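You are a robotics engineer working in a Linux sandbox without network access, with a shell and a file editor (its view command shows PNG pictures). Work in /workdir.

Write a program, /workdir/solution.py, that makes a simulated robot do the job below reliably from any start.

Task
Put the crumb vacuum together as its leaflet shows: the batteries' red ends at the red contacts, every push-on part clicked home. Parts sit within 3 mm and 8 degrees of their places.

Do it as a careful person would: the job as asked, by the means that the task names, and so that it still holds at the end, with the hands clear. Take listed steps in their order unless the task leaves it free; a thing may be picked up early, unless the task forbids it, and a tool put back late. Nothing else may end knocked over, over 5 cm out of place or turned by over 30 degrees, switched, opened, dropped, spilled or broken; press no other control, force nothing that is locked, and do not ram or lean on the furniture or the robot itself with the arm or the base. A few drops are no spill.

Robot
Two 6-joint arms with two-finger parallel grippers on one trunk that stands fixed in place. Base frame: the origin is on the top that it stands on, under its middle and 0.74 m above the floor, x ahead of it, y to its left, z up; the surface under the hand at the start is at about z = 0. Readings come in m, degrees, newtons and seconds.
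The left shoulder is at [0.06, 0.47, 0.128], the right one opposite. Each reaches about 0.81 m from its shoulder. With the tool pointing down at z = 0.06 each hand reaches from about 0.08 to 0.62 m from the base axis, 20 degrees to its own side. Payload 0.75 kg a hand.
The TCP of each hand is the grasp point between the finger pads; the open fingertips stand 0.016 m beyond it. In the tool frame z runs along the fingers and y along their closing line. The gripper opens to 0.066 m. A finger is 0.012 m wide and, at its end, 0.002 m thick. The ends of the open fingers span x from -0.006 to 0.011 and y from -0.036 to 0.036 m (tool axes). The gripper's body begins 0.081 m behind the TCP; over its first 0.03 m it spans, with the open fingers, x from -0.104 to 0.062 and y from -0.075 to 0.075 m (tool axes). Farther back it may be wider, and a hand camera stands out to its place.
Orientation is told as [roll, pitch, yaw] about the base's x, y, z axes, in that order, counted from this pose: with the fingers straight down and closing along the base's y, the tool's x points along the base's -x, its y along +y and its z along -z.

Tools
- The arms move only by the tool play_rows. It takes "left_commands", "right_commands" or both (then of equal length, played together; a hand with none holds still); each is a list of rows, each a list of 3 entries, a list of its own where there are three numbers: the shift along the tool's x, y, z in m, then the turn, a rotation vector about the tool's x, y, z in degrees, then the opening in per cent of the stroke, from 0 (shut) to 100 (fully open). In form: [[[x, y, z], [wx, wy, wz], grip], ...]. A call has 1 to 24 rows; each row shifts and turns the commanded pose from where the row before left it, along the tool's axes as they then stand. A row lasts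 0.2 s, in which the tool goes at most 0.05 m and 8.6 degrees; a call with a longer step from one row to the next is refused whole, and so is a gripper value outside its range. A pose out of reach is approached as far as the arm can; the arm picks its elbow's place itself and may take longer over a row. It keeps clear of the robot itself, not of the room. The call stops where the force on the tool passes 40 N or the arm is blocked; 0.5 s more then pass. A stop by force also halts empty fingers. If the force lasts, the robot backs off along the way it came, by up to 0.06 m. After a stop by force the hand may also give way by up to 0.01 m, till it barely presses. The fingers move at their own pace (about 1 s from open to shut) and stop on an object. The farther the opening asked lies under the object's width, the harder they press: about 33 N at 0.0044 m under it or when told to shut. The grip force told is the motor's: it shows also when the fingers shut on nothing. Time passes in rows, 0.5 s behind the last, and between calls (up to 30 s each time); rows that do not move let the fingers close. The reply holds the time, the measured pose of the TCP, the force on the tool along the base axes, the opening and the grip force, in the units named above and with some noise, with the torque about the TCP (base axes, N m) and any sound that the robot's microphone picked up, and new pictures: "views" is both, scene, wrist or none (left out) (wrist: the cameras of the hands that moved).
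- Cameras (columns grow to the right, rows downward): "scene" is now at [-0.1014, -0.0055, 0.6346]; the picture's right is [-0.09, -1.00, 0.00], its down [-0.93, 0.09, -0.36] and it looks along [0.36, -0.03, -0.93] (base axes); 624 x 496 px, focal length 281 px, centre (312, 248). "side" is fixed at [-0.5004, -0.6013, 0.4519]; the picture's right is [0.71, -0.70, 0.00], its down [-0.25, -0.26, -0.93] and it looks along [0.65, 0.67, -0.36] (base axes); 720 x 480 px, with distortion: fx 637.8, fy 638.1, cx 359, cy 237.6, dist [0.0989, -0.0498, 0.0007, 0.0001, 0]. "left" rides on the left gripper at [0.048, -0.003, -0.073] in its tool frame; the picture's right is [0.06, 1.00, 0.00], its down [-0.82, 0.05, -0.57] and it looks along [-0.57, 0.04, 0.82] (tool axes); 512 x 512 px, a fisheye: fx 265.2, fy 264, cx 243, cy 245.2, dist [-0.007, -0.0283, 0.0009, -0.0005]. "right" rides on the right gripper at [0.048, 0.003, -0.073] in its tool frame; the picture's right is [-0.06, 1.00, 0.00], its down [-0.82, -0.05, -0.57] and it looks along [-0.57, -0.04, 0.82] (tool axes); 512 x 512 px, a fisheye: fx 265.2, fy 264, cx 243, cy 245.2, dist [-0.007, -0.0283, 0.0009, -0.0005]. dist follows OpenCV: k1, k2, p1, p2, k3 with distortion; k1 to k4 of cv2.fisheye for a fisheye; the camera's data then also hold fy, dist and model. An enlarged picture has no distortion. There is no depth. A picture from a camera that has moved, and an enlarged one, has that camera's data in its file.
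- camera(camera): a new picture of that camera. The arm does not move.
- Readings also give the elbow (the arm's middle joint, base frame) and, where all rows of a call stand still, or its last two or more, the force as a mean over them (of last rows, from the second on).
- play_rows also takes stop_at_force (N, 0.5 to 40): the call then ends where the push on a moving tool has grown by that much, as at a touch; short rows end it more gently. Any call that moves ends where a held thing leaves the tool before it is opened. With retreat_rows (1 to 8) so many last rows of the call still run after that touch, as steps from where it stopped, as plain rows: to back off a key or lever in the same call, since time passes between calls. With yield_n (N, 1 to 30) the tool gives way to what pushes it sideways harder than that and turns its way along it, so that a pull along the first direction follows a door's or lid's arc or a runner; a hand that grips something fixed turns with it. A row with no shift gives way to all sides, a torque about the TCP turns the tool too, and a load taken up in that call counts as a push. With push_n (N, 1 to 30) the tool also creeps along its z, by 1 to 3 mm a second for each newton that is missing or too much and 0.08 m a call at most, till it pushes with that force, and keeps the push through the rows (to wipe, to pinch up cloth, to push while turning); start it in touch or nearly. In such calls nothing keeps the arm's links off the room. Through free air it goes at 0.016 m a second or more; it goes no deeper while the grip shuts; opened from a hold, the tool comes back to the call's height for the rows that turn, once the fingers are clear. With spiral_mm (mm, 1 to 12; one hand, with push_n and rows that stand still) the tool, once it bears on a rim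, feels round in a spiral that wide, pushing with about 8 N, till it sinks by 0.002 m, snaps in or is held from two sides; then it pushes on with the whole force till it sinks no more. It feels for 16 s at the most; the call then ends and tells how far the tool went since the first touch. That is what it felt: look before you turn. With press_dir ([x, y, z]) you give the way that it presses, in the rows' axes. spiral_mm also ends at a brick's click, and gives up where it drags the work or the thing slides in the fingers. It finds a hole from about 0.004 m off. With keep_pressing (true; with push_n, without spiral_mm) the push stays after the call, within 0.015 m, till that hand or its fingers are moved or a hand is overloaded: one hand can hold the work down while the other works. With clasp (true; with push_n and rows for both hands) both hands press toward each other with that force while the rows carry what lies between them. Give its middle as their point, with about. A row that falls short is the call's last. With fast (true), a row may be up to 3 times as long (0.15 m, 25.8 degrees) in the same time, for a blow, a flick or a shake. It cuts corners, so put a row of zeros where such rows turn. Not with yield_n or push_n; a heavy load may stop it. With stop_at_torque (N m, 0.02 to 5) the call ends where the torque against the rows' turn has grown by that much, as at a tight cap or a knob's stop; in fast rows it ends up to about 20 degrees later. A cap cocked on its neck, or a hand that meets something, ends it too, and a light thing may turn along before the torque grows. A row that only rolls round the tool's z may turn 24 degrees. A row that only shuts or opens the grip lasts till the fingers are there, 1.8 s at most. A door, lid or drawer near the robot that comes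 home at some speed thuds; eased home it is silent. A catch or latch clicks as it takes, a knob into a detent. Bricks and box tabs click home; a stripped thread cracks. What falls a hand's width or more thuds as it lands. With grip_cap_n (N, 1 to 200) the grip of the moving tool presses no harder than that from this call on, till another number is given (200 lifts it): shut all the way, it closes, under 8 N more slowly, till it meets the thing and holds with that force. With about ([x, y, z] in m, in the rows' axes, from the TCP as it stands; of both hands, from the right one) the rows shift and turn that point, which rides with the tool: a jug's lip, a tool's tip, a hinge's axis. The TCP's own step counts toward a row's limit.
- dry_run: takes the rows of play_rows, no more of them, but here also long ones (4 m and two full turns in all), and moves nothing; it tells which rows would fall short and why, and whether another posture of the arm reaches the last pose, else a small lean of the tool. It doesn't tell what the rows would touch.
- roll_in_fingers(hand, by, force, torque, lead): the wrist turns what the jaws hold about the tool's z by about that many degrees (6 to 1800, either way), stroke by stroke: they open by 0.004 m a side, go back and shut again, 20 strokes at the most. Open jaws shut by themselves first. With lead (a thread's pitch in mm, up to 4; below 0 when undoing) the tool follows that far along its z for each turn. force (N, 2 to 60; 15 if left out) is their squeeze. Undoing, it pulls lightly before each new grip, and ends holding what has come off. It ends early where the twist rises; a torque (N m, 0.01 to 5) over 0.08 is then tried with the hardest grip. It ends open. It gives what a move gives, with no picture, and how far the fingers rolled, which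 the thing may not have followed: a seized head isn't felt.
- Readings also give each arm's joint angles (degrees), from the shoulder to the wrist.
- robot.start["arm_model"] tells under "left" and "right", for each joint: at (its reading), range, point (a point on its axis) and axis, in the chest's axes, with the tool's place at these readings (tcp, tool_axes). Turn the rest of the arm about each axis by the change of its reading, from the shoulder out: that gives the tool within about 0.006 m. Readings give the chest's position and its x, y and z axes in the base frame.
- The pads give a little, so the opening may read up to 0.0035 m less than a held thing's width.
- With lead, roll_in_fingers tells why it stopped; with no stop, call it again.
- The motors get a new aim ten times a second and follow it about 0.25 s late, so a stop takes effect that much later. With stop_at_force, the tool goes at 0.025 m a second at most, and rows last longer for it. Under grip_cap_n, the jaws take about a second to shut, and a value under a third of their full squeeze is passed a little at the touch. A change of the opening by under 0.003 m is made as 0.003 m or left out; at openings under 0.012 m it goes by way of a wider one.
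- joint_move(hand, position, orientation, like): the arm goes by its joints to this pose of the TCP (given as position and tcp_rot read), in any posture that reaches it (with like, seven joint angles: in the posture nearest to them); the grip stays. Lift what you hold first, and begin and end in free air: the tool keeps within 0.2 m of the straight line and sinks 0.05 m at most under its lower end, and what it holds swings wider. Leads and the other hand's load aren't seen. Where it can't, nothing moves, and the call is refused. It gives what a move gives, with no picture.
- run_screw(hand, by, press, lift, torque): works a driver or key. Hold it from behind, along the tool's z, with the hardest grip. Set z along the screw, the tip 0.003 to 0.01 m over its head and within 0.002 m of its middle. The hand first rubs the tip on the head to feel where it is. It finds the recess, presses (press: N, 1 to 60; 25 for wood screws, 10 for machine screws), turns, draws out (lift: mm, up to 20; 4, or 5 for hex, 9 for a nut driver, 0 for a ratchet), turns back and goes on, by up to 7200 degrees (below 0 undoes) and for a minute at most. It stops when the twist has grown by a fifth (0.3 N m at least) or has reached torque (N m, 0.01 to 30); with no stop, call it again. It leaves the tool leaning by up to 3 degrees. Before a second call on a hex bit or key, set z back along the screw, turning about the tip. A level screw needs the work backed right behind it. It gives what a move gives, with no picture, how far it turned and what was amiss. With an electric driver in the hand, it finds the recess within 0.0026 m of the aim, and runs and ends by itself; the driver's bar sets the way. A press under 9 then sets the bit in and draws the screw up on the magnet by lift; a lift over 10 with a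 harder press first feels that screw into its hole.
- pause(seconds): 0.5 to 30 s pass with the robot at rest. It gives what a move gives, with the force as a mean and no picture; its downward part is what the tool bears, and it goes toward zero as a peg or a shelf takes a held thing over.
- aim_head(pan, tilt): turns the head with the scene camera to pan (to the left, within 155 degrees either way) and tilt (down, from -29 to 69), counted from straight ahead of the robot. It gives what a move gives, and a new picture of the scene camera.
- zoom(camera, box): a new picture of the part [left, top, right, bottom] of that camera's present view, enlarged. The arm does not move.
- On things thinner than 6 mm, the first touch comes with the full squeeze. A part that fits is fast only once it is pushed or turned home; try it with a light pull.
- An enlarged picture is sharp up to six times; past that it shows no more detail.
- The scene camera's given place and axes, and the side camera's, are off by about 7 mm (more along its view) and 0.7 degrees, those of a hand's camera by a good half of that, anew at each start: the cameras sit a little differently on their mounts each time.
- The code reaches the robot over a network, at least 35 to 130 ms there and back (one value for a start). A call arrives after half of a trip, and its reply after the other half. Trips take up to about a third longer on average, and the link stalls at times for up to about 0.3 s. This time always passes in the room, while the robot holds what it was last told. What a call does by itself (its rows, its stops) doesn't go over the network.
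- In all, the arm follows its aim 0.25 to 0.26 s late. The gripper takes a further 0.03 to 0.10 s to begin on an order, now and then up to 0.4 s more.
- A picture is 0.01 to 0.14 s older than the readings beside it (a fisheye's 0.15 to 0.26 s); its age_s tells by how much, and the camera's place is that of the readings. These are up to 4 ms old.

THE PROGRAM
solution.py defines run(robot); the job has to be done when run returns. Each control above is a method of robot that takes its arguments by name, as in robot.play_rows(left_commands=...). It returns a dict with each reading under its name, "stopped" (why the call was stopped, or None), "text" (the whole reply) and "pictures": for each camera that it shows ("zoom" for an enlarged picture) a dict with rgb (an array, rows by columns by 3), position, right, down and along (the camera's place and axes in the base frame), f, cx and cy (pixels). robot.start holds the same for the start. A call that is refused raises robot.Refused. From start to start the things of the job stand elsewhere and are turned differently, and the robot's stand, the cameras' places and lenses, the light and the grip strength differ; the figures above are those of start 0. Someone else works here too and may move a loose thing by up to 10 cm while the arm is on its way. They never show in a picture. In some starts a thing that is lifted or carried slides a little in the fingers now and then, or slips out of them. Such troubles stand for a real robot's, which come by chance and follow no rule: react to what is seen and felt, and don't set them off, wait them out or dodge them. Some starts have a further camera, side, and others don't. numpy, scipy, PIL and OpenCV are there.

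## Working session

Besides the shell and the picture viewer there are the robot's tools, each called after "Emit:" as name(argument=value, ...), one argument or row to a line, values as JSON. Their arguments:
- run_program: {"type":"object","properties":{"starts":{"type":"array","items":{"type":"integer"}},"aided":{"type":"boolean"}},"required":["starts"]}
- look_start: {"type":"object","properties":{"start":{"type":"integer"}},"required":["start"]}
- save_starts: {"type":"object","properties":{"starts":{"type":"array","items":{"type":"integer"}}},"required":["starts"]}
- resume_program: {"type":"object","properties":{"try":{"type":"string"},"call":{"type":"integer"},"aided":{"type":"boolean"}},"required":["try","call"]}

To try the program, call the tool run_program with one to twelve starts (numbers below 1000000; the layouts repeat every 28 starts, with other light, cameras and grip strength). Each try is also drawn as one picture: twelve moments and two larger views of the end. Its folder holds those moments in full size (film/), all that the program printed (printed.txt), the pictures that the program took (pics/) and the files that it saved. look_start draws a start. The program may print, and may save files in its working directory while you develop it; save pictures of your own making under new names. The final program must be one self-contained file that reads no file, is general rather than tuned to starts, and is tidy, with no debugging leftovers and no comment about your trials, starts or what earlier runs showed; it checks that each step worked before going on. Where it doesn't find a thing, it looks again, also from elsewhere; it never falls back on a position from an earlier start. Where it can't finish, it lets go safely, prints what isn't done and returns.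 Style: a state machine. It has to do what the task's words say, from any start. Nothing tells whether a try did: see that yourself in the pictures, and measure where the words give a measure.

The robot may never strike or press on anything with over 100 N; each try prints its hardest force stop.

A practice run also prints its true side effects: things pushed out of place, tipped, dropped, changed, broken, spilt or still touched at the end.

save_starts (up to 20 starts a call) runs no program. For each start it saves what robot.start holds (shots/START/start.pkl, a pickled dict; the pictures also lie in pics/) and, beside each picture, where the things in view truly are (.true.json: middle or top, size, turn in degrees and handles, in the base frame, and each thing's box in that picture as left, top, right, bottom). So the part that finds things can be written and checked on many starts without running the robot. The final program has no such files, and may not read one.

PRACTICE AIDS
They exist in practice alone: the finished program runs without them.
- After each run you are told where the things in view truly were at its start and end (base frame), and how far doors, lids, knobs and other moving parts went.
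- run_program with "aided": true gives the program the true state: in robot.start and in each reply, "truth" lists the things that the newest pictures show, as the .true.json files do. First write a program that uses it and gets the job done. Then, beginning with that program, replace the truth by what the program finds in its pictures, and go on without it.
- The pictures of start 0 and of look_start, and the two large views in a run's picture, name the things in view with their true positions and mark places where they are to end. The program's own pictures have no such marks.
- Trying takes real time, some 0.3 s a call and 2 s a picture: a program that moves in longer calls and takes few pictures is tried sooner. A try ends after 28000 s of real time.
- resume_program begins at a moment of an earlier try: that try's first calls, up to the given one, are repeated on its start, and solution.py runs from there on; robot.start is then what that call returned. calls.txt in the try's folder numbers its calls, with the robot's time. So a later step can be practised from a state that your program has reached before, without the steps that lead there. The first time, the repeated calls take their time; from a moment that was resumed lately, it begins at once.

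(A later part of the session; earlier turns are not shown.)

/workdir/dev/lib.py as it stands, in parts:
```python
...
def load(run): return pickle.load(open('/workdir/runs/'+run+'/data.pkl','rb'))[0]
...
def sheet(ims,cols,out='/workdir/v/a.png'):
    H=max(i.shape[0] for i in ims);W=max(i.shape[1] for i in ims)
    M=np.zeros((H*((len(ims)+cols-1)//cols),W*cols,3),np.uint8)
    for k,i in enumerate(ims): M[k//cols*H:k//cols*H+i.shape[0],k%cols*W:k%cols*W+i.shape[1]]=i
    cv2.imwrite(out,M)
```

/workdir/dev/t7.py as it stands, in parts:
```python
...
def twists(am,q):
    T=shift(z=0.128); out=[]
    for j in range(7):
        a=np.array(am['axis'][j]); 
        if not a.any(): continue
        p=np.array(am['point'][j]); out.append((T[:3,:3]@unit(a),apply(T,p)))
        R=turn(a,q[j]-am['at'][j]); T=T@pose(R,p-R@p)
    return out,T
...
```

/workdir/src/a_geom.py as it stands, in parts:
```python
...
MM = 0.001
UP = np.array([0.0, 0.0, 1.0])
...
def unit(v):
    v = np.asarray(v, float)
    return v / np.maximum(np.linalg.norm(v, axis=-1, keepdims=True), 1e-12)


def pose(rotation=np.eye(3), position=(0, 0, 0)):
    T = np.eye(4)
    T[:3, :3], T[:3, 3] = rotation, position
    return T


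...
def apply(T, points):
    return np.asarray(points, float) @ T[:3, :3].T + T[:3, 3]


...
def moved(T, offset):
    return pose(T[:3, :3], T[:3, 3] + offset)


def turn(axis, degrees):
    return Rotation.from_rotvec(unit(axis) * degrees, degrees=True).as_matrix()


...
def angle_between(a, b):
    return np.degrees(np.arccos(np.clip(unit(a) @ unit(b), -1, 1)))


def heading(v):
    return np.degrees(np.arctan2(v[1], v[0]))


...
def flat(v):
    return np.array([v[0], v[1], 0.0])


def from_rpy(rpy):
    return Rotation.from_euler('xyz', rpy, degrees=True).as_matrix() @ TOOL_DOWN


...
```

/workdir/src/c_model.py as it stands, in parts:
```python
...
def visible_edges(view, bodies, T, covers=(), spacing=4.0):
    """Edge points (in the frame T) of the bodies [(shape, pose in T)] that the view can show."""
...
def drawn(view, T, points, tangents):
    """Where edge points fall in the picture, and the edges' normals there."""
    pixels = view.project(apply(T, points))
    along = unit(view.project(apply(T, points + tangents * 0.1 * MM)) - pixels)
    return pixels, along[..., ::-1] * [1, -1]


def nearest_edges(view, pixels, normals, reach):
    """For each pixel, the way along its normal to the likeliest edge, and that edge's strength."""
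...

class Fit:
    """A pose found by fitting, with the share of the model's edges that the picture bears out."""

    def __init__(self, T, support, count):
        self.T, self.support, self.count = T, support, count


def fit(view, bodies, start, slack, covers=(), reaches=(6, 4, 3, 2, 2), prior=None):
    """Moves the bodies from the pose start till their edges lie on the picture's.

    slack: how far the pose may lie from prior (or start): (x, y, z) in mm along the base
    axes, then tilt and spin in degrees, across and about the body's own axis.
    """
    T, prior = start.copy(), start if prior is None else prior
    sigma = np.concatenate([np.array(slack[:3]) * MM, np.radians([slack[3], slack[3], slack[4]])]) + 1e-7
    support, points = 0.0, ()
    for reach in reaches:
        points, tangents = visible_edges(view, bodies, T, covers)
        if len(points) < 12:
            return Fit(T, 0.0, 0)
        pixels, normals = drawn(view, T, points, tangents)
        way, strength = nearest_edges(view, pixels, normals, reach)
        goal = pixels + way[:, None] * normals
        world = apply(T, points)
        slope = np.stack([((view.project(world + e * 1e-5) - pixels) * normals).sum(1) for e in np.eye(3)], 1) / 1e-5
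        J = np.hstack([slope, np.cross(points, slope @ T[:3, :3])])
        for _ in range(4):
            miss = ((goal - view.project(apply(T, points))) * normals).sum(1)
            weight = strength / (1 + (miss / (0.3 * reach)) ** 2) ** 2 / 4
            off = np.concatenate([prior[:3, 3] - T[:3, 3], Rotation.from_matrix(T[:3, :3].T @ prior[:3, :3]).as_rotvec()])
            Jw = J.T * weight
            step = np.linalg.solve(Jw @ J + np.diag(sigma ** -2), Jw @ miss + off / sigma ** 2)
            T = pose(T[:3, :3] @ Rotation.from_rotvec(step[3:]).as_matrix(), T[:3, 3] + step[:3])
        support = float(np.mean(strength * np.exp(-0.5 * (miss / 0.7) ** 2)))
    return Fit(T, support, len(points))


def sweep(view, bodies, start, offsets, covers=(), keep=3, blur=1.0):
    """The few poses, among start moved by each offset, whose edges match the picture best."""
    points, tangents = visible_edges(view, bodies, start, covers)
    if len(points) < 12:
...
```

View /workdir/v/a.png

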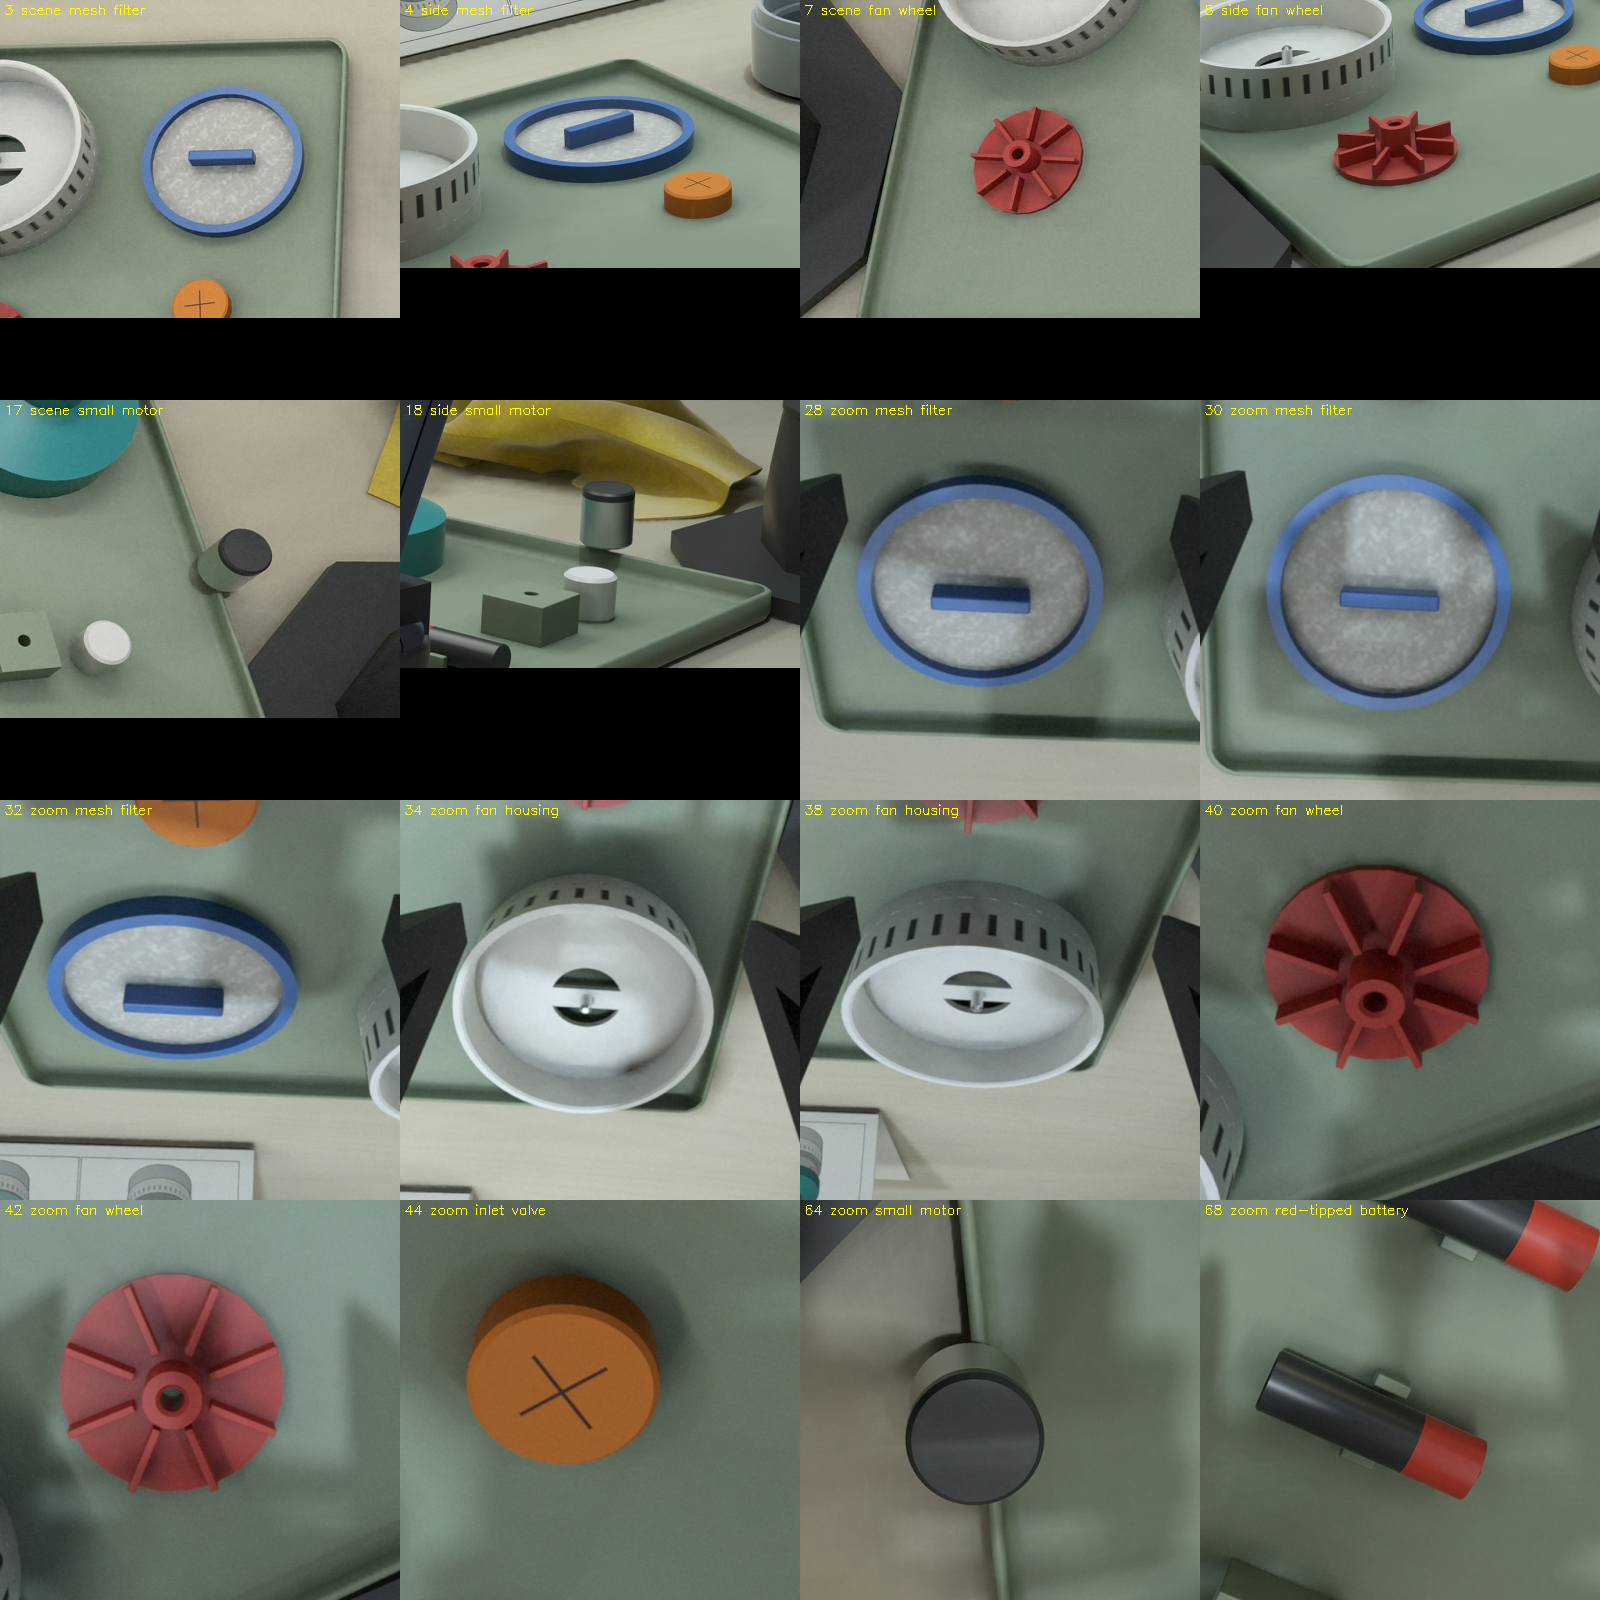

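```bash
cd /workdir && cat > dev/t9.py <<'EOF'
exec(open('/workdir/dev/t7.py').read().split('for k in range(3):')[0])
for k in range(2):
  S=pickle.load(open('/workdir/shots/%d/start.pkl'%k,'rb')); am=S['arm_model']
  P=load('007_start%d'%k)
  for side in('left','right'):
    O=[]
    for i,p in enumerate(P):
        if 'reading' not in p or 'kin' not in p['tag'] or p['side']!=side: continue
        s=p['side']; r=p['reading']; q=np.array(r[s+'_joint angles']); tw,T=twists(am[s],q)
        H=pose(from_rpy(r[s+'_tcp_rot']),r[s+'_position']); cp,cR=p['cmd']
        J=np.array([np.r_[np.cross(a,H[:3,3]-o),a] for a,o in tw]).T
        e=np.r_[cp-H[:3,3],Rotation.from_matrix(cR@H[:3,:3].T).as_rotvec()]
        if np.linalg.norm(e[:3])>0.03: continue
        O.append((J,np.linalg.solve(J,e),np.array(r[s+'_wrist_force']),np.array(r[s+'_moment'])))
    for name,G in (('full',lambda J:np.linalg.inv(J.T)[:3]),('pos',lambda J:np.linalg.pinv(J[:3].T)),('three',lambda J:np.hstack([np.linalg.inv(J[:3,:3].T),np.zeros((3,3))]))):
        A=np.concatenate([np.hstack([-G(J)*l,-G(J)]) for J,l,F,M in O]); b=np.concatenate([o[2] for o in O])
        x=np.linalg.lstsq(A,b,rcond=None)[0]; print(k,side,name,'K',x[:6].round(0),'t0',x[6:].round(2),'rms',(A@x-b).std().round(2))
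    G=lambda J:np.linalg.inv(J.T)[3:]
    A=np.concatenate([np.hstack([-G(J)*l,-G(J)]) for J,l,F,M in O]); b=np.concatenate([o[3] for o in O])
    x=np.linalg.lstsq(A,b,rcond=None)[0]; print(k,side,'moment','K',x[:6].round(0),'t0',x[6:].round(2),'rms',(A@x-b).std().round(3),b.std())
EOF
python3 dev/t9.py
```

```text
0 left full K [  36.  110.  128.  508. -221.   30.] t0 [ 0.02  2.45  1.36 -0.39  0.02  0.01] rms 1.77
0 left pos K [   72.   132.   532.    73.   436. 11990.] t0 [ -1.78   1.65   5.03   4.59  -1.34 178.65] rms 2.01
0 left three K [ 75.  91. 169.   0.  -0.   0.] t0 [-0.08  2.18  1.55  0.    0.    0.  ] rms 2.69
0 left moment K [-22.  -1.   9.   0.  -7.  14.] t0 [ 0.21  0.2   0.08  0.03 -0.11  0.01] rms 0.039 0.07264619147486308
0 right full K [  38.  114.  106.  251. -123.   16.] t0 [-0.    1.18  0.16 -1.19 -0.95 -0.  ] rms 1.72
0 right pos K [  81.  122.  436.  189.  307. 7325.] t0 [ -0.33   1.18   5.43   0.15  -2.23 -69.99] rms 2.18
0 right three K [ 49.  97. 151.  -0.  -0.   0.] t0 [-0.07  2.26  1.68  0.    0.    0.  ] rms 2.61
0 right moment K [-8.  1.  7.  7. -3.  9.] t0 [-1.    0.09  0.04 -0.37 -0.06  0.02] rms 0.042 0.06962642821639525
1 left full K [  46.   93.  117. 1705. -233.   13.] t0 [ 2.92  3.1   2.12 -6.32  0.84 -2.77] rms 2.01
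1 left pos K [   55.   130.   489.   -91.   423. 50985.] t0 [  -0.86    1.04    5.45    2.53   -2.18 -263.92] rms 1.92
1 left three K [ 53.  85. 145.  -0.  -0.  -0.] t0 [0.07 2.07 1.31 0.   0.   0.  ] rms 2.69
1 left moment K [-20.  -1.   9. -10.  -7.  13.] t0 [-0.09  0.95  0.43 -0.06 -0.18  0.02] rms 0.043 0.07446563177399818
1 right full K [  39.   96.  114.  576. -125.   16.] t0 [-0.7   3.18  1.87 -1.92  0.69  0.81] rms 1.66
1 right pos K [   63.   118.   405.   -64.   297. -1407.] t0 [-4.88 -0.7   6.56 12.09 -4.96 -3.99] rms 1.82
1 right three K [ 60.  83. 150.  -0.  -0.   0.] t0 [0.   1.92 0.89 0.   0.   0.  ] rms 2.41
1 right moment K [-22.   0.   9.  -1.  -6.  13.] t0 [-0.7   0.69  0.2  -0.27 -0.25  0.03] rms 0.046 0.08449615659963322
```

```bash
cd /workdir && cat > dev/e4.py <<'EOF'
np.set_printoptions(precision=2,suppress=True,linewidth=170)
class Chain:
    def __init__(self, start, side):
        model = start['arm_model'][side]
        chest = pose(nearest_rotation(np.transpose(start['chest axes'])), start['chest position'])
        self.real = [k for k, axis in enumerate(model['axis']) if any(axis)]
        self.axes = unit(np.array(model['axis'])[self.real]) @ chest[:3, :3].T
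        self.points = apply(chest, np.array(model['point'])[self.real])
        self.rest = np.array(model['at'])[self.real]
        self.tool = chest @ pose(nearest_rotation(np.transpose(model['tool_axes'])), model['tcp'])
    def forward(self, q):
        T, axes, points = np.eye(4), [], []
        for axis, point, angle in zip(self.axes, self.points, q - self.rest):
            axes.append(T[:3, :3] @ axis); points.append(apply(T, point))
            R = cv2.Rodrigues(axis*np.radians(angle))[0]
            T = T @ pose(R, point - R @ point)
        T = T @ self.tool
        return T, np.radians(np.vstack([np.cross(axes, T[:3, 3] - np.array(points)).T, np.transpose(axes)]))
    def solve(self, goal, q):
        for _ in range(30):
            T, J = self.forward(q)
            miss = np.r_[goal[:3,3]-T[:3,3], Rotation.from_matrix(goal[:3,:3]@T[:3,:3].T).as_rotvec()]
            if np.abs(miss).max()<1e-6: break
            step=np.linalg.solve(J.T@J+1e-9*np.eye(6),J.T@miss); q=q+step/max(1,np.abs(step).max()/20)
        return q
def nearest_rotation(M):
    u,_,vt=np.linalg.svd(M); return u@vt
class A:
    def __init__(s,robot,side):
        s.robot=robot; s.side=side; s.ch=Chain(robot.start,side); s.take(robot.start); s.cmd=s.H.copy(); s.grip=100
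    def take(s,r):
        s.r=r; s.H=pose(from_rpy(r[s.side+'_tcp_rot']),r[s.side+'_position']); s.q=s.ch.solve(s.H,np.array(r[s.side+'_joint angles'])[s.ch.real]); s.F=np.array(r[s.side+'_wrist_force'])
        ex=[l for l in r['text'].split('\n') if not l.startswith(('time:','left_','right_','chest','head pan')) and 'joints allow' not in l]
        if ex: print('   >>',r['time'],ex)
    def jm(s,p,o):
        s.take(s.robot.joint_move(hand=s.side,position=list(map(float,p)),orientation=list(map(float,o)))); s.cmd=pose(from_rpy(o),p)
    def rows(s,Ts,step=0.03):
        rows=[]; C=s.cmd
        for T in Ts:
            rv=Rotation.from_matrix(C[:3,:3].T@T[:3,:3]).as_rotvec(degrees=True); d=T[:3,3]-C[:3,3]
            n=int(max(1,np.ceil(np.linalg.norm(d)/step),np.ceil(np.linalg.norm(rv)/8))); R=C[:3,:3]
            for k in range(n):
                rows.append([(R.T@d/n).tolist(),(rv/n).tolist(),s.grip]); R=R@Rotation.from_rotvec(rv/n,degrees=True).as_matrix()
            C=T
        return rows
    def play(s,Ts,step=0.03,**kw):
        rows=s.rows(Ts,step)
        for k in range(0,len(rows),24): s.take(s.robot.play_rows(**{s.side+'_commands':rows[k:k+24]},**kw))
        s.cmd=Ts[-1]
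    def err(s,T): return np.r_[(s.H[:3,3]-T[:3,3])/MM,Rotation.from_matrix(s.H[:3,:3]@T[:3,:3].T).as_rotvec(degrees=True)]
def run(robot):
    L=A(robot,'left'); R=A(robot,'right')
    L.play([moved(L.cmd,[0,0,0.03]),pose(from_rpy([0,0,0]),[.25,.42,.25])],0.05)
    for a,p in ((R,[.22,-.03,.13]),(R,[.12,-.25,.09])):
        T=pose(from_rpy([0,0,30]),p); a.play([moved(T,[0,0,.06])],0.05)
        q=a.ch.solve(T,a.q); down=a.ch.solve(moved(T,[0,0,-.01]),q)-q; print('down',down)
        sign=np.where(abs(down)>0.05,np.sign(down),1); sign[1]=1
        wig=-sign*np.array([.7,2.0,1.8,.6,1.0,1.2]); print('wiggle',(a.ch.forward(q+wig)[0][:3,3]-p)/MM)
        bias=np.zeros(6)
        for k in range(5):
            W=a.ch.forward(q+bias+wig)[0]; C=a.ch.forward(q+bias)[0]
            a.play([W,W,C],0.012); print('try',k,a.err(T),'bias',bias,'t',a.r['time']); bias=bias+q-a.q
        a.take(robot.pause(seconds=1)); print('pause',a.err(T)); a.take(robot.pause(seconds=2)); print('pause',a.err(T))
        for k in range(1,5):
            a.play([moved(C,[0,0,-.005*k])],0.005); print('down',k,a.err(moved(T,[0,0,-.005*k])),a.F)
        a.play([moved(T,[0,0,.08])],.05)
    # pushing on the table
    a=R; a.grip=0
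    for mode in ('push','plain'):
        T=pose(from_rpy([0,0,30]),[.1,-.075,.035]); a.play([moved(T,[0,0,.1]),T],.04); q0=a.q; print(mode,a.err(T),a.F)
        if mode=='push':
            for n in (5,10,20,28):
                a.take(robot.play_rows(right_commands=[[[0,0,0],[0,0,0],0]]*12,push_n=n)); print('push',n,a.err(T),a.F,a.q-q0,a.r['time'],a.r['stopped'])
            a.take(robot.play_rows(right_commands=[[[0,0,0],[0,0,0],0]]*3)); print('still',a.err(T),a.F)
            a.take(robot.play_rows(right_commands=[[[0,0,-.01],[0,0,0],0]]*3)); print('up 30',a.err(T),a.F)
            a.jm([.1,-.075,.12],[0,0,30])
        else:
            for k in range(1,9):
                C=moved(T,[0,0,-.008*k]); a.play([C],.004); print('plain',8*k,a.err(T),a.F,'lag',a.ch.solve(C,a.q)-a.q,a.r['stopped'])
                if a.r['stopped']: break
            a.jm([.1,-.075,.12],[0,0,30])
    a.grip=100
    a.play([pose(from_rpy([0,0,0]),[.15,-.27,.2])],.05)
    for p in ([.075,-.334,.03],[.058,-.329,.03],[.156,-.363,.03],[-.035,-.304,.025],[.216,-.446,.025],[0,-.16,.025]):
        out=unit(flat(np.array(p)-[.06,-.47,0])); line=''
        for lean in (0,15,30):
            for yaw in (-135,-90,-45,0,45,90,135):
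                Rr=turn(np.cross(UP,out),lean)@from_rpy([0,0,heading(out)+yaw]); T=pose(Rr,p); rows=[]; C=a.cmd
                for G in (pose(from_rpy([0,0,heading(out)]),a.cmd[:3,3]),moved(T,[0,0,.12]),T):
                    rows.append([(C[:3,:3].T@(G[:3,3]-C[:3,3])).tolist(),Rotation.from_matrix(C[:3,:3].T@G[:3,:3]).as_rotvec(degrees=True).tolist(),50]); C=G
                t=robot.dry_run(right_commands=rows)['text']; ok='every row is in reach' in t; line+='o' if ok else '.'
                if not ok and lean==0 and yaw in(0,90): print('     ',t[:330])
            line+=' '
        print(p,line)
EOF
cat src/a_geom.py dev/e4.py > solution.py
```

```text
(no output)
```

Emit:
run_program(
  starts=[0],
  aided=true,
)

```text
start 0: the program ran to its end; ended at 86 s after 169 calls; force stops 1, the hardest at 46 N; side effects: none; picture: runs/008_start0/film.png
truly, at the start (base frame, m): dust pot middle [0.231, 0.002, 0.021], turned 79.0 degrees; mesh filter middle [0.197, 0.175, 0.01], turned 61.0 degrees; fan wheel middle [0.082, 0.256, 0.013], turned 76.0 degrees; small motor middle [0.017, -0.262, 0.012], turned 48.0 degrees; red-tipped battery middle [0.102, -0.158, 0.011], turned -87.0 degrees; red-tipped battery middle [0.105, -0.208, 0.011], turned -87.0 degrees; inlet valve middle [0.045, 0.151, 0.009], turned 132.0 degrees; fan housing middle [0.215, 0.32, 0.02], turned -87.0 degrees; battery deck middle [0.237, -0.179, 0.019], turned -87.0 degrees; top shell middle [0.244, -0.303, 0.029], turned -87.0 degrees; push button middle [0.075, -0.334, 0.014], turned -117.0 degrees; crumb vacuum leaflet middle [0.464, 0.071, 0.133], turned -95.0 degrees; green parts tray middle [0.181, -0.244, 0.011], turned -87.0 degrees; green parts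 tray middle [0.158, 0.255, 0.007], turned -87.0 degrees; yellow cloth middle [0.319, -0.551, 0.019], its own corners [[0.415, -0.625, 0.001], [0.371, -0.531, 0.001], [0.205, -0.461, 0.001], [0.344, -0.548, 0.047]], 27% lying open
truly, at the end (base frame, m): dust pot middle [0.231, 0.002, 0.021], turned 79.0 degrees; mesh filter middle [0.197, 0.175, 0.01], turned 61.0 degrees; fan wheel middle [0.082, 0.256, 0.013], turned 76.0 degrees; small motor middle [0.017, -0.262, 0.012], turned 48.0 degrees; red-tipped battery middle [0.102, -0.158, 0.011], turned -87.0 degrees; red-tipped battery middle [0.105, -0.208, 0.011], turned -87.0 degrees; inlet valve middle [0.045, 0.151, 0.009], turned 132.0 degrees; fan housing middle [0.215, 0.32, 0.02], turned -87.0 degrees; battery deck middle [0.237, -0.179, 0.019], turned -87.0 degrees; top shell middle [0.244, -0.303, 0.029], turned -87.0 degrees; push button middle [0.075, -0.334, 0.014], turned -117.0 degrees; green parts tray middle [0.181, -0.244, 0.011], turned -87.0 degrees; green duster middle [0.298, 0.554, 0.013], its own corners [[0.252, 0.494, 0.006], [0.265, 0.502, 0.013], [0.239, 0.519, 0.007], [0.295, 0.487, 0.013]], 29% lying open; green parts tray middle [0.158, 0.255, 0.007], turned -87.0 degrees; yellow cloth middle [0.319, -0.551, 0.019], its own corners [[0.415, -0.625, 0.001], [0.371, -0.531, 0.001], [0.205, -0.461, 0.001], [0.344, -0.548, 0.047]], 27% lying open; crumb vacuum leaflet middle [0.464, 0.071, 0.133], turned -95.0 degrees
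7    0.54  -0.73   0.  ] [ 0.8 -5.6 21.1] [-0.05  2.62  1.66 -0.03 -4.64  0.01] 54.7 None
push 28 [  3.5    1.6  -22.8    0.67  -0.77  -0.1 ] [-0.6 -8.3 31.4] [-0.04  2.54  1.81 -0.06 -4.85  0.14] 57.7 None
still [  3.5    1.6  -22.7    0.67  -0.77  -0.1 ] [-1.1 -8.9 32. ]
up 30 [  2.4   -5.8  -19.6   -1.67  -0.5    0.01] [-0.3 -0.2 -4.4]
plain [ 1.3  -0.6  -2.   -0.35 -0.2  -0.3 ] [-0.2  1.2  2.8]
plain 8 [  1.1   -0.8  -10.5   -0.26  -0.15  -0.3 ] [0.6 0.5 3.1] lag [ 0.08 -0.29 -0.11  0.21  0.16 -0.34] None
plain 16 [  1.5   -0.7  -18.1   -0.26  -0.15  -0.3 ] [-0.1  1.9  2.1] lag [ 0.14 -0.28 -0.04  0.21  0.08 -0.29] None
plain 24 [  1.6   -0.9  -22.9   -0.21  -0.24  -0.3 ] [ 1.4 -1.1 12.1] lag [ 0.11  0.14  0.04  0.32 -0.36 -0.38] None
plain 32 [  1.7   -1.   -22.9    0.01  -0.22  -0.3 ] [ 0.1 -5.3 25.5] lag [ 0.15  1.18  0.22  0.28 -1.37 -0.32] None
   >> 68.2 ['stops so far: 1, the hardest at 46 N', 'stopped in row 2 (right hand): the force on the tool passed its limit at 46 N (the readings are from after the stop); the commanded pose is now the measured one']
plain 40 [  1.1   -1.3  -22.8    0.01  -0.22  -0.3 ] [-1.  -4.1  0.3] lag [ 0.07  2.19  0.49  0.28 -2.65 -0.4 ] stopped in row 2 (right hand): the force on the tool passed its limit at 46 N (the readings are from after the stop); the commanded pose is now the measured one
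   >> 69.4 ['stops so far: 1, the hardest at 46 N']
   >> 71.1 ['stops so far: 1, the hardest at 46 N']
      right hand would fall short: row 3 (row 3: the arm would meet the robot's body; short by 0.077 m and 0.0 degrees; no clear posture reaches the last pose from here)
[0.075, -0.334, 0.03] ...o... ...o... ..oo..o 
      right hand would fall short: row 3 (row 3: the arm would meet the robot's body; short by 0.076 m and 0.0 degrees; no clear posture reaches the last pose from here)
[0.058, -0.329, 0.03] ...o... ...o... ..oo..o 
      right hand would fall short: row 3 (row 3: the arm would meet the robot's body; short by 0.071 m and 0.0 degrees; no clear posture reaches the last pose from here)
[0.156, -0.363, 0.03] ...o... ...o... o..o... 
[-0.035, -0.304, 0.025] ooooooo ooooooo ooooooo 
      right hand would fall short: row 3 (row 3: the arm would meet the robot's body; short by 0.048 m and 0.0 degrees; no clear posture reaches the last pose from here; it does with the tool turned by [-24.0, 18.0, 0.0] degrees about the base axes)
[0.216, -0.446, 0.025] ...o... o.ooo.o ooooooo 
[0, -0.16, 0.025] ooooooo ooo.ooo oo..ooo
```

```bash
cd /workdir && head -40 runs/008_start0/printed.txt; ls runs/008_start0 runs/008_start0/pics | head -20
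```

```text
down [ 0.    0.38  1.34  0.   -1.72 -0.  ]
wiggle [ 8.56  0.62 25.82]
try 0 [ 4.2   0.5   3.7   0.19 -0.93  0.2 ] bias [0. 0. 0. 0. 0. 0.] t 6.3
try 1 [ 0.4   0.1  -0.7  -0.19  0.12 -0.3 ] bias [ 0.12  0.09  0.57  0.82 -0.16  0.18] t 8.2
try 2 [-0.3  -0.6   0.4   0.22  0.01 -0.1 ] bias [ 0.18 -0.13  0.79  0.76 -0.37 -0.04] t 10.2
try 3 [-0.5 -0.8 -0.4  0.   0.   0.1] bias [ 0.21  0.16  0.4   0.67 -0.07 -0.1 ] t 12.3
try 4 [ 0.2   1.1   0.5  -0.05  0.09  0.1 ] bias [ 0.19  0.33  0.05  0.67  0.11 -0.02] t 14.3
pause [-0.1   0.4  -0.4  -0.19  0.12  0.1 ]
pause [ 0.    0.7  -1.1  -0.24  0.21  0.1 ]
down 1 [-0.3   0.5   0.8  -0.1   0.17  0.1 ] [0.7 1.4 3.3]
down 2 [ 0.2   1.5   0.6  -0.1   0.17  0.  ] [0.2 1.4 2.8]
down 3 [-0.1   1.1   0.7  -0.1   0.17  0.  ] [0.2 0.5 2.5]
down 4 [ 0.1   1.5   0.8  -0.05  0.09 -0.  ] [0.6 2.3 4.3]
down [ 0.    1.13  1.2   0.   -2.34 -0.  ]
wiggle [ 6.67  6.45 16.62]
try 0 [ 2.7   0.8   3.3   0.46 -1.   -0.2 ] bias [0. 0. 0. 0. 0. 0.] t 27.4
try 1 [ 0.2   0.7  -0.5  -0.09 -0.05  0.2 ] bias [-0.14  0.55  0.24  0.96 -0.08 -0.79] t 29.0
try 2 [ 0.2  -0.2   0.2   0.12  0.19 -0.  ] bias [-0.2   0.3   0.34  1.04 -0.01 -0.69] t 30.7
try 3 [ 0.2  -0.2   0.1  -0.04 -0.14  0.1 ] bias [ 0.05  0.4   0.3   0.8   0.   -0.33] t 32.3
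try 4 [ 0.    0.   -0.9  -0.05  0.09 -0.1 ] bias [-0.02  0.44  0.29  0.96 -0.02 -0.37] t 33.9
pause [-0.2  -0.4  -1.4  -0.14  0.04 -0.1 ]
pause [-0.2  -0.9  -1.8  -0.19  0.12 -0.1 ]
down 1 [ 0.2   0.3  -0.6  -0.05  0.09 -0.1 ] [1.2 1.6 3.9]
down 2 [ 0.2  0.8  0.   0.   0.  -0.1] [0.7 2.  4.8]
down 3 [-0.3  -0.3  -0.8  -0.05  0.09 -0.1 ] [0.9 1.6 3.8]
down 4 [ 0.    0.2  -0.8  -0.05  0.09 -0.1 ] [1.5 1.4 2.8]
push [ 3.1   1.    2.6   0.18 -0.71 -0.  ] [0.5 1.7 2.9]
push 5 [  3.4    1.7  -22.8    0.26  -0.66  -0.  ] [-0.3  0.  14.3] [-0.06  2.77  1.43  0.03 -4.28 -0.04] 48.6 None
push 10 [  3.4    1.7  -22.8    0.31  -0.74  -0.  ] [ 0.6 -0.2 12.4] [-0.02  2.74  1.48 -0.07 -4.36  0.07] 51.7 None
push 20 [  3.5    1.7  -22.7    0.54  -0.73   0.  ] [ 0.8 -5.6 21.1] [-0.05  2.62  1.66 -0.03 -4.64  0.01] 54.7 None
push 28 [  3.5    1.6  -22.8    0.67  -0.77  -0.1 ] [-0.6 -8.3 31.4] [-0.04  2.54  1.81 -0.06 -4.85  0.14] 57.7 None
still [  3.5    1.6  -22.7    0.67  -0.77  -0.1 ] [-1.1 -8.9 32. ]
up 30 [  2.4   -5.8  -19.6   -1.67  -0.5    0.01] [-0.3 -0.2 -4.4]
plain [ 1.3  -0.6  -2.   -0.35 -0.2  -0.3 ] [-0.2  1.2  2.8]
plain 8 [  1.1   -0.8  -10.5   -0.26  -0.15  -0.3 ] [0.6 0.5 3.1] lag [ 0.08 -0.29 -0.11  0.21  0.16 -0.34] None
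plain 16 [  1.5   -0.7  -18.1   -0.26  -0.15  -0.3 ] [-0.1  1.9  2.1] lag [ 0.14 -0.28 -0.04  0.21  0.08 -0.29] None
plain 24 [  1.6   -0.9  -22.9   -0.21  -0.24  -0.3 ] [ 1.4 -1.1 12.1] lag [ 0.11  0.14  0.04  0.32 -0.36 -0.38] None
plain 32 [  1.7   -1.   -22.9    0.01  -0.22  -0.3 ] [ 0.1 -5.3 25.5] lag [ 0.15  1.18  0.22  0.28 -1.37 -0.32] None
   >> 68.2 ['stops so far: 1, the hardest at 46 N', 'stopped in row 2 (right hand): the force on the tool passed its limit at 46 N (the readings are from after the stop); the commanded pose is now the measured one']
plain 40 [  1.1   -1.3  -22.8    0.01  -0.22  -0.3 ] [-1.  -4.1  0.3] lag [ 0.07  2.19  0.49  0.28 -2.65 -0.4 ] stopped in row 2 (right hand): the force on the tool passed its limit at 46 N (the readings are from after the stop); the commanded pose is now the measured one
runs/008_start0:
calls.txt
film
film.png
pics
printed.txt
solution.py

runs/008_start0/pics:
000_left.json
000_left.png
000_right.json
000_right.png
000_scene.json
000_scene.png
000_side.json
000_side.png
```

```bash
cd /workdir && python3 - <<'EOF'
import re
s=open('src/a_geom.py').read()
s=s.replace('''def turn(axis, degrees):
    return Rotation.from_rotvec(unit(axis) * degrees, degrees=True).as_matrix()
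''','''def rotation_by(vector):
    """The rotation matrix of a rotation vector in radians."""
    return cv2.Rodrigues(np.asarray(vector, float))[0]


def rotation_vector(R):
    return Rotation.from_matrix(R).as_rotvec()


def nearest_rotation(M):
    u, _, vt = np.linalg.svd(M)
    return u @ vt


def turn(axis, degrees):
    return rotation_by(unit(axis) * np.radians(degrees))
''')
s=s.replace('''def from_rpy(''','''def upright(position, yaw=0.0):
    return pose(turn(UP, yaw), position)


def lying(position, yaw):
    """The pose of a turned part whose axis lies level and points along yaw."""
    return pose(turn(UP, yaw) @ turn([0, 1, 0], 90), position)


def tilt_of(T):
    return angle_between(T[:3, 2], UP)


def apart(a, b):
    """The level distance between two points."""
    return float(np.hypot(a[0] - b[0], a[1] - b[1]))


def from_rpy(''')
open('src/a_geom.py','w').write(s)
EOF
cat > src/b_view.py <<'EOF'
# ---------------------------------------------------------------- pictures

def camera_pose(picture):
    axes = np.column_stack([picture['right'], picture['down'], picture['along']])
    return pose(nearest_rotation(axes), picture['position'])


def colour_change(step):
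    """The size of a difference in tone; a change of hue counts more than one of brightness."""
    grey = step.mean(-1)
    return np.sqrt(grey ** 2 + 3 * ((step - grey[..., None]) ** 2).mean(-1))


class View:
    """A picture with the lens of its camera, taken from the pose T."""

    def __init__(self, picture, T):
        self.rgb, self.T = picture['rgb'], T
        self.height, self.width = self.rgb.shape[:2]
        self.f = np.array([picture['f'], picture.get('fy', picture['f'])])
        self.c = np.array([picture['cx'], picture['cy']])
        self.fisheye = picture['dist'] if picture.get('model') == 'fisheye' else None
        self.colour = cv2.GaussianBlur(self.rgb.astype(np.float32), (0, 0), 0.7)
        self.tone = np.log(self.colour + 25)
        self.grain = 1.5 * float(np.median(np.abs(np.diff(self.tone[::4].mean(2), axis=1))))
        self.hidden = np.zeros((self.height, self.width), np.uint8)
        if self.fisheye is not None:
            self.hidden[:] = 1
            cv2.circle(self.hidden, tuple(int(c) for c in self.c), int(self.f[0] * 1.03), 0, -1)
        self.layers = {}

    @property
    def eye(self):
        return self.T[:3, 3]

    def bend(self, theta):
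        k, t2 = self.fisheye, theta * theta
        return theta * (1 + t2 * (k[0] + t2 * (k[1] + t2 * (k[2] + t2 * k[3]))))

    def project(self, points):
        p = (np.asarray(points, float) - self.eye) @ self.T[:3, :3]
        if self.fisheye is None:
            return p[..., :2] / np.maximum(p[..., 2:], 1e-3) * self.f + self.c
        r = np.maximum(np.linalg.norm(p[..., :2], axis=-1, keepdims=True), 1e-12)
        return p[..., :2] / r * self.bend(np.minimum(np.arctan2(r, p[..., 2:]), 1.4)) * self.f + self.c

    def rays(self, pixels):
        q = (np.asarray(pixels, float) - self.c) / self.f
        z = np.ones(q.shape[:-1] + (1,))
        if self.fisheye is not None:
            r = np.maximum(np.linalg.norm(q, axis=-1, keepdims=True), 1e-12)
            theta = r
            for _ in range(8):
                theta = np.minimum(theta + r - self.bend(theta), 1.4)
            q, z = q / r * np.sin(theta), np.cos(theta)
        return unit(np.concatenate([q, z], -1)) @ self.T[:3, :3].T

    def pixels_per_metre(self, point):
        side = unit(np.cross(point - self.eye, self.T[:3, 1] + 0.01))
        return max(np.linalg.norm(self.project(point + side * MM) - self.project(point)) / MM, 100)

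    def shows(self, pixels, margin=2):
        u, v = pixels[..., 0], pixels[..., 1]
        inside = (u > margin) & (u < self.width - 1 - margin) & (v > margin) & (v < self.height - 1 - margin)
        rows = np.clip(v, 0, self.height - 1).astype(int)
        return inside & (self.hidden[rows, np.clip(u, 0, self.width - 1).astype(int)] == 0)

    def hide(self, corners):
        """Marks the convex body with these corners as standing in the way."""
        share = np.linspace(0, 1, 9)[:, None, None, None]
        pixels = self.project((corners[:, None] * share + corners * (1 - share)).reshape(-1, 3))
        outline = cv2.convexHull(np.clip(pixels, -20000, 20000).astype(np.int32))
        cv2.fillConvexPoly(self.hidden, outline, 1)
        cv2.polylines(self.hidden, [outline], True, 1, 5)

    def sample(self, image, pixels):
        """The image's values at pixel positions of any array shape."""
        points = np.asarray(pixels, np.float32).reshape(-1, 2)
        grid = np.resize(points, (-(-len(points) // 1024), 1024, 2))
        values = cv2.remap(image, grid, None, cv2.INTER_LINEAR, borderMode=cv2.BORDER_REPLICATE)
        return values.reshape(-1, *image.shape[2:])[:len(points)].reshape(pixels.shape[:-1] + image.shape[2:])

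    def contrast(self, pixels, normals):
        """How strongly the colour changes across a line through each pixel."""
        return colour_change(self.sample(self.tone, pixels + normals * 0.75)
                             - self.sample(self.tone, pixels - normals * 0.75))

    def edge_layers(self, shrink):
        """For eight directions, where the shrunken picture has an edge that faces that way."""
        if shrink not in self.layers:
            size = (self.width // shrink, self.height // shrink)
            whole = np.s_[:size[1] * shrink, :size[0] * shrink]
            tone = cv2.resize(self.tone[whole], size, interpolation=cv2.INTER_AREA)
            free = cv2.resize(self.hidden[whole], size, interpolation=cv2.INTER_NEAREST) == 0
            dy, dx = np.gradient(tone, axis=(0, 1))
            change = np.array([colour_change(dx * float(np.cos(a)) + dy * float(np.sin(a)))
                               for a in np.arange(8) * np.pi / 8])
            self.layers[shrink] = np.tanh((change - np.roll(change, 4, 0)) / 0.05) * free
        return self.layers[shrink]


EOF
python3 - <<'EOF'
s=open('/workdir/src/c_model.py').read()
head=s[:s.index('class Fit:')]
tail='''class Fit:
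    """A pose found by fitting: the share of the model's edges that the picture bears out, their
    number, and what the picture tells of the pose (the inverse of its covariance)."""

    def __init__(self, T, support=0.0, count=0, information=np.zeros((6, 6))):
        self.T, self.support, self.count, self.information = T, support, count, information


def fit(view, bodies, start, slack, covers=(), reaches=(6, 4, 3, 2, 2), prior=None):
    """Moves the bodies from the pose start till their edges lie on the picture's.

    slack: how far the pose may lie from prior (or start): (x, y, z) in mm along the view's
    reference axes, then tilt and spin in degrees, across and about the body's own axis.
    """
    T, prior = start.copy(), start if prior is None else prior
    sigma = np.concatenate([np.array(slack[:3]) * MM, np.radians([slack[3], slack[3], slack[4]])]) + 1e-7
    for reach in reaches:
        points, tangents = visible_edges(view, bodies, T, covers)
        if len(points) < 12:
            return Fit(T)
        pixels, normals = drawn(view, T, points, tangents)
        way, strength = nearest_edges(view, pixels, normals, reach)
        goal = pixels + way[:, None] * normals
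        world = apply(T, points)
        slope = np.stack([((view.project(world + e * 1e-5) - pixels) * normals).sum(1) for e in np.eye(3)], 1) / 1e-5
        J = np.hstack([slope, np.cross(points, slope @ T[:3, :3])])
        for _ in range(4):
            miss = ((goal - view.project(apply(T, points))) * normals).sum(1)
            Jw = J.T * strength / (1 + (miss / (0.3 * reach)) ** 2) ** 2 / 4
            off = np.concatenate([prior[:3, 3] - T[:3, 3], rotation_vector(T[:3, :3].T @ prior[:3, :3])])
            step = np.linalg.solve(Jw @ J + np.diag(sigma ** -2), Jw @ miss + off / sigma ** 2)
            T = pose(T[:3, :3] @ rotation_by(step[3:]), T[:3, 3] + step[:3])
    return Fit(T, float(np.mean(strength * np.exp(-0.5 * (miss / 0.8) ** 2))), len(points), Jw @ J)


def slide(view, bodies, start, radius, covers=()):
    """Slides the bodies' edges over the picture, up to radius from start.  Gives the two best
    matches as (score, pose); a pose keeps its height where the camera looks down on it."""
    points, tangents = visible_edges(view, bodies, start, covers, spacing=3.0)
    if len(points) < 12:
        return []
    chosen = np.linspace(0, len(points) - 1, min(len(points), 120)).astype(int)
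    pixels, normals = drawn(view, start, points[chosen], tangents[chosen])
    shrink = int(np.clip(np.ptp(pixels, axis=0).max() // 70, 1, 4))
    layers = view.edge_layers(shrink)
    middle = apply(start, points.mean(0))
    n = int(min(radius * view.pixels_per_metre(middle) / shrink + 1, 80))
    total = np.zeros((2 * n + 1, 2 * n + 1), np.float32)
    facing = np.round(np.arctan2(normals[:, 1], normals[:, 0]) * 8 / np.pi).astype(int) % 8
    for (u, v), k in zip(np.round((pixels + 0.5) / shrink - 0.5).astype(int) - n, facing):
        patch = layers[k, max(v, 0):v + 2 * n + 1, max(u, 0):u + 2 * n + 1]
        top, left = max(-v, 0), max(-u, 0)
        total[top:top + patch.shape[0], left:left + patch.shape[1]] += patch
    matches, sight = [], middle - view.eye
    keep = UP if abs(unit(sight)[2]) > 0.5 else unit(sight)
    for _ in range(2):
        _, score, _, at = cv2.minMaxLoc(total)
        ray = view.rays(view.project(middle) + (np.array(at) - n) * shrink)
        matches.append((score / len(pixels), moved(start, ray * (sight @ keep) / (ray @ keep) - sight)))
        cv2.circle(total, at, 4, -len(pixels), -1)
    return matches


def search(view, bodies, starts, radius, slack, covers=(), keep=3, wanted=lambda T: True):
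    """Fits the bodies where they match best within radius of any of the starts; the best fit comes first."""
    matches = sorted((m for T in starts for m in slide(view, bodies, T, radius, covers)), key=lambda m: -m[0])
    tried = []
    for _, T in matches:
        if len(tried) == keep:
            break
        if wanted(T) and all(np.abs(T - other)[:3, :3].max() > 0.4 or np.linalg.norm((T - other)[:3, 3]) > 2.5 * MM
                             for other in tried):
            tried.append(T)
    return sorted((fit(view, bodies, T, slack, covers) for T in tried), key=lambda f: -f.support)


'''
open('/workdir/src/c_model.py','w').write(head+tail)
EOF
cat > dev/t8.py <<'EOF'
exec(open('/workdir/dev/lib.py').read())
D=load('006_start0')+load('006_start13')
ims=[]
for i,gam in ((66,.6),(68,.6),(18,.8),(71+68,.7),(71+18,.8),(71+30,.8)):
    im=D[i]['rgb'][...,::-1]; 
    if i in(18,89): im=im[130:390,230:490]
    ims.append((255*(cv2.resize(im,(530,530),interpolation=cv2.INTER_CUBIC)/255.)**gam).astype(np.uint8)); print(D[i]['tag'],D[i]['f'])
sheet(ims,3)
EOF
python3 dev/t8.py; cat dev/bundle.py
```

```text
zoom small motor 1248.2
zoom red-tipped battery 1049.0
side small motor 2841.0
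zoom red-tipped battery 1119.8
side small motor 4422.7
zoom mesh filter 688.2
exec(open('/workdir/dev/lib.py').read())
from scipy.optimize import least_squares
import copy
def bundle(shape,obs,gauge,iters=4):
    """obs: [view,T]; gauge: (ring index for r, ring index for z)"""
    rings=shape.rings.copy()
    for it in range(iters):
        data=[]
        for k,(v,T) in enumerate(obs):
            eye=apply(inverse(T),v.eye)
            for j,(r,z) in enumerate(rings):
                a=np.linspace(0,2*np.pi,int(max(24,r*v.pixels_per_metre(T[:3,3]))),endpoint=False)
                P=np.column_stack([r*np.cos(a),r*np.sin(a),z+0*a]); t=np.column_stack([-np.sin(a),np.cos(a),0*a])
                P0=np.column_stack([shape.rings[j,0]*np.cos(a),shape.rings[j,0]*np.sin(a),shape.rings[j,1]+0*a])
                ok=~shape.covers(P0,eye)&v.shows(v.project(apply(T,P)))
                if ok.sum()<3: continue
                u,n=drawn(v,T,P[ok],t[ok]); way,s=nearest_edges(v,u,n,2.5 if it<2 else 1.5); g=s>0.25
                data.append((k,j,a[ok][g],(u+way[:,None]*n)[g],n[g],np.sqrt(s[g]),ok.sum()))
        def unpack(x):
            Ts=[pose(T[:3,:3]@Rotation.from_rotvec([x[5*k+3]*.01,x[5*k+4]*.01,0]).as_matrix(),T[:3,3]+x[5*k:5*k+3]*MM) for k,(v,T) in enumerate(obs)]
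            return Ts,rings+x[5*len(obs):].reshape(-1,2)*MM
        def res(x):
            Ts,R=unpack(x); out=[]
            for k,j,a,goal,n,w,_ in data:
                out.append(w*((obs[k][0].project(apply(Ts[k],np.column_stack([R[j,0]*np.cos(a),R[j,0]*np.sin(a),R[j,1]+0*a])))-goal)*n).sum(1))
            d=x[5*len(obs):].reshape(-1,2)
            return np.concatenate(out+[d.ravel()*0.3,[d[gauge[0],0]*300,d[gauge[1],1]*300]])
        x=least_squares(res,np.zeros(5*len(obs)+rings.size),loss='cauchy',f_scale=0.5,max_nfev=8).x
        Ts,rings=unpack(x); obs=[(v,T) for (v,_),T in zip(obs,Ts)]
    for j in range(len(rings)):
        tot=sum(d[6] for d in data if d[1]==j); got=sum((d[5]**2).sum() for d in data if d[1]==j)
        print('   ',(shape.rings[j]*1e3).round(1),'->',(rings[j]*1e3).round(2),'seen %.2f'%(got/max(tot,1)))
    return obs
if __name__=='__main__':
  N={'dust pot':(POT,(0,2)),'fan housing':(HOUSING,(0,0)),'battery deck':(DECK,(1,5)),'top shell':(SHELL,(0,3)),'mesh filter':(FILTER,(0,0)),'fan wheel':(FAN,(0,1)),'inlet valve':(VALVE,(0,2)),'push button':(BUTTON,(0,1))}
  D={r:load(r) for r in ('006_start0','006_start13')}
  poses=pickle.load(open('/workdir/dev/poses.pkl','rb')); out=[]
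  for name,(S,g) in N.items():
    obs=[];ids=[]
    for run,i,n,T in poses:
        if n!=name: continue
        v=View(D[run][i]); B=[(S,np.eye(4))]; d=T[:3,3]+S.height*UP/2-v.eye
        f=max([search(v,B,moved(T,d*k),0.003,(10,10,10,3,0),keep=1) for k in (-.06,-.045,-.03,-.015,0,.015,.03,.045,.06)],key=lambda f:f.support)
        print(name,run,i,D[run][i]['tag'][:5],'%.2f'%f.support,end='; ') if 0 else None
        if f.support>0.35: obs.append((v,f.T)); ids.append((run,i,round(f.support,2)))
    print(name,[x[2] for x in ids])
    obs=bundle(S,obs,g)
    for (run,i,_),(v,T) in zip(ids,obs):
        out.append((run,i,name,T))
        if D[run][i]['tag'][:2] in('sc','si'):
            t=truth(D[run][i],name); c=np.array(t['centre']); c[2]=t['foot_top_z'][0]; print('     %s %s range err %.1f'%(run[-2:],D[run][i]['tag'][:4],1e3*(np.linalg.norm(T[:3,3]-v.eye)-np.linalg.norm(c-v.eye))),end='')
    print()
  pickle.dump(out,open('/workdir/dev/poses2.pkl','wb'))
```

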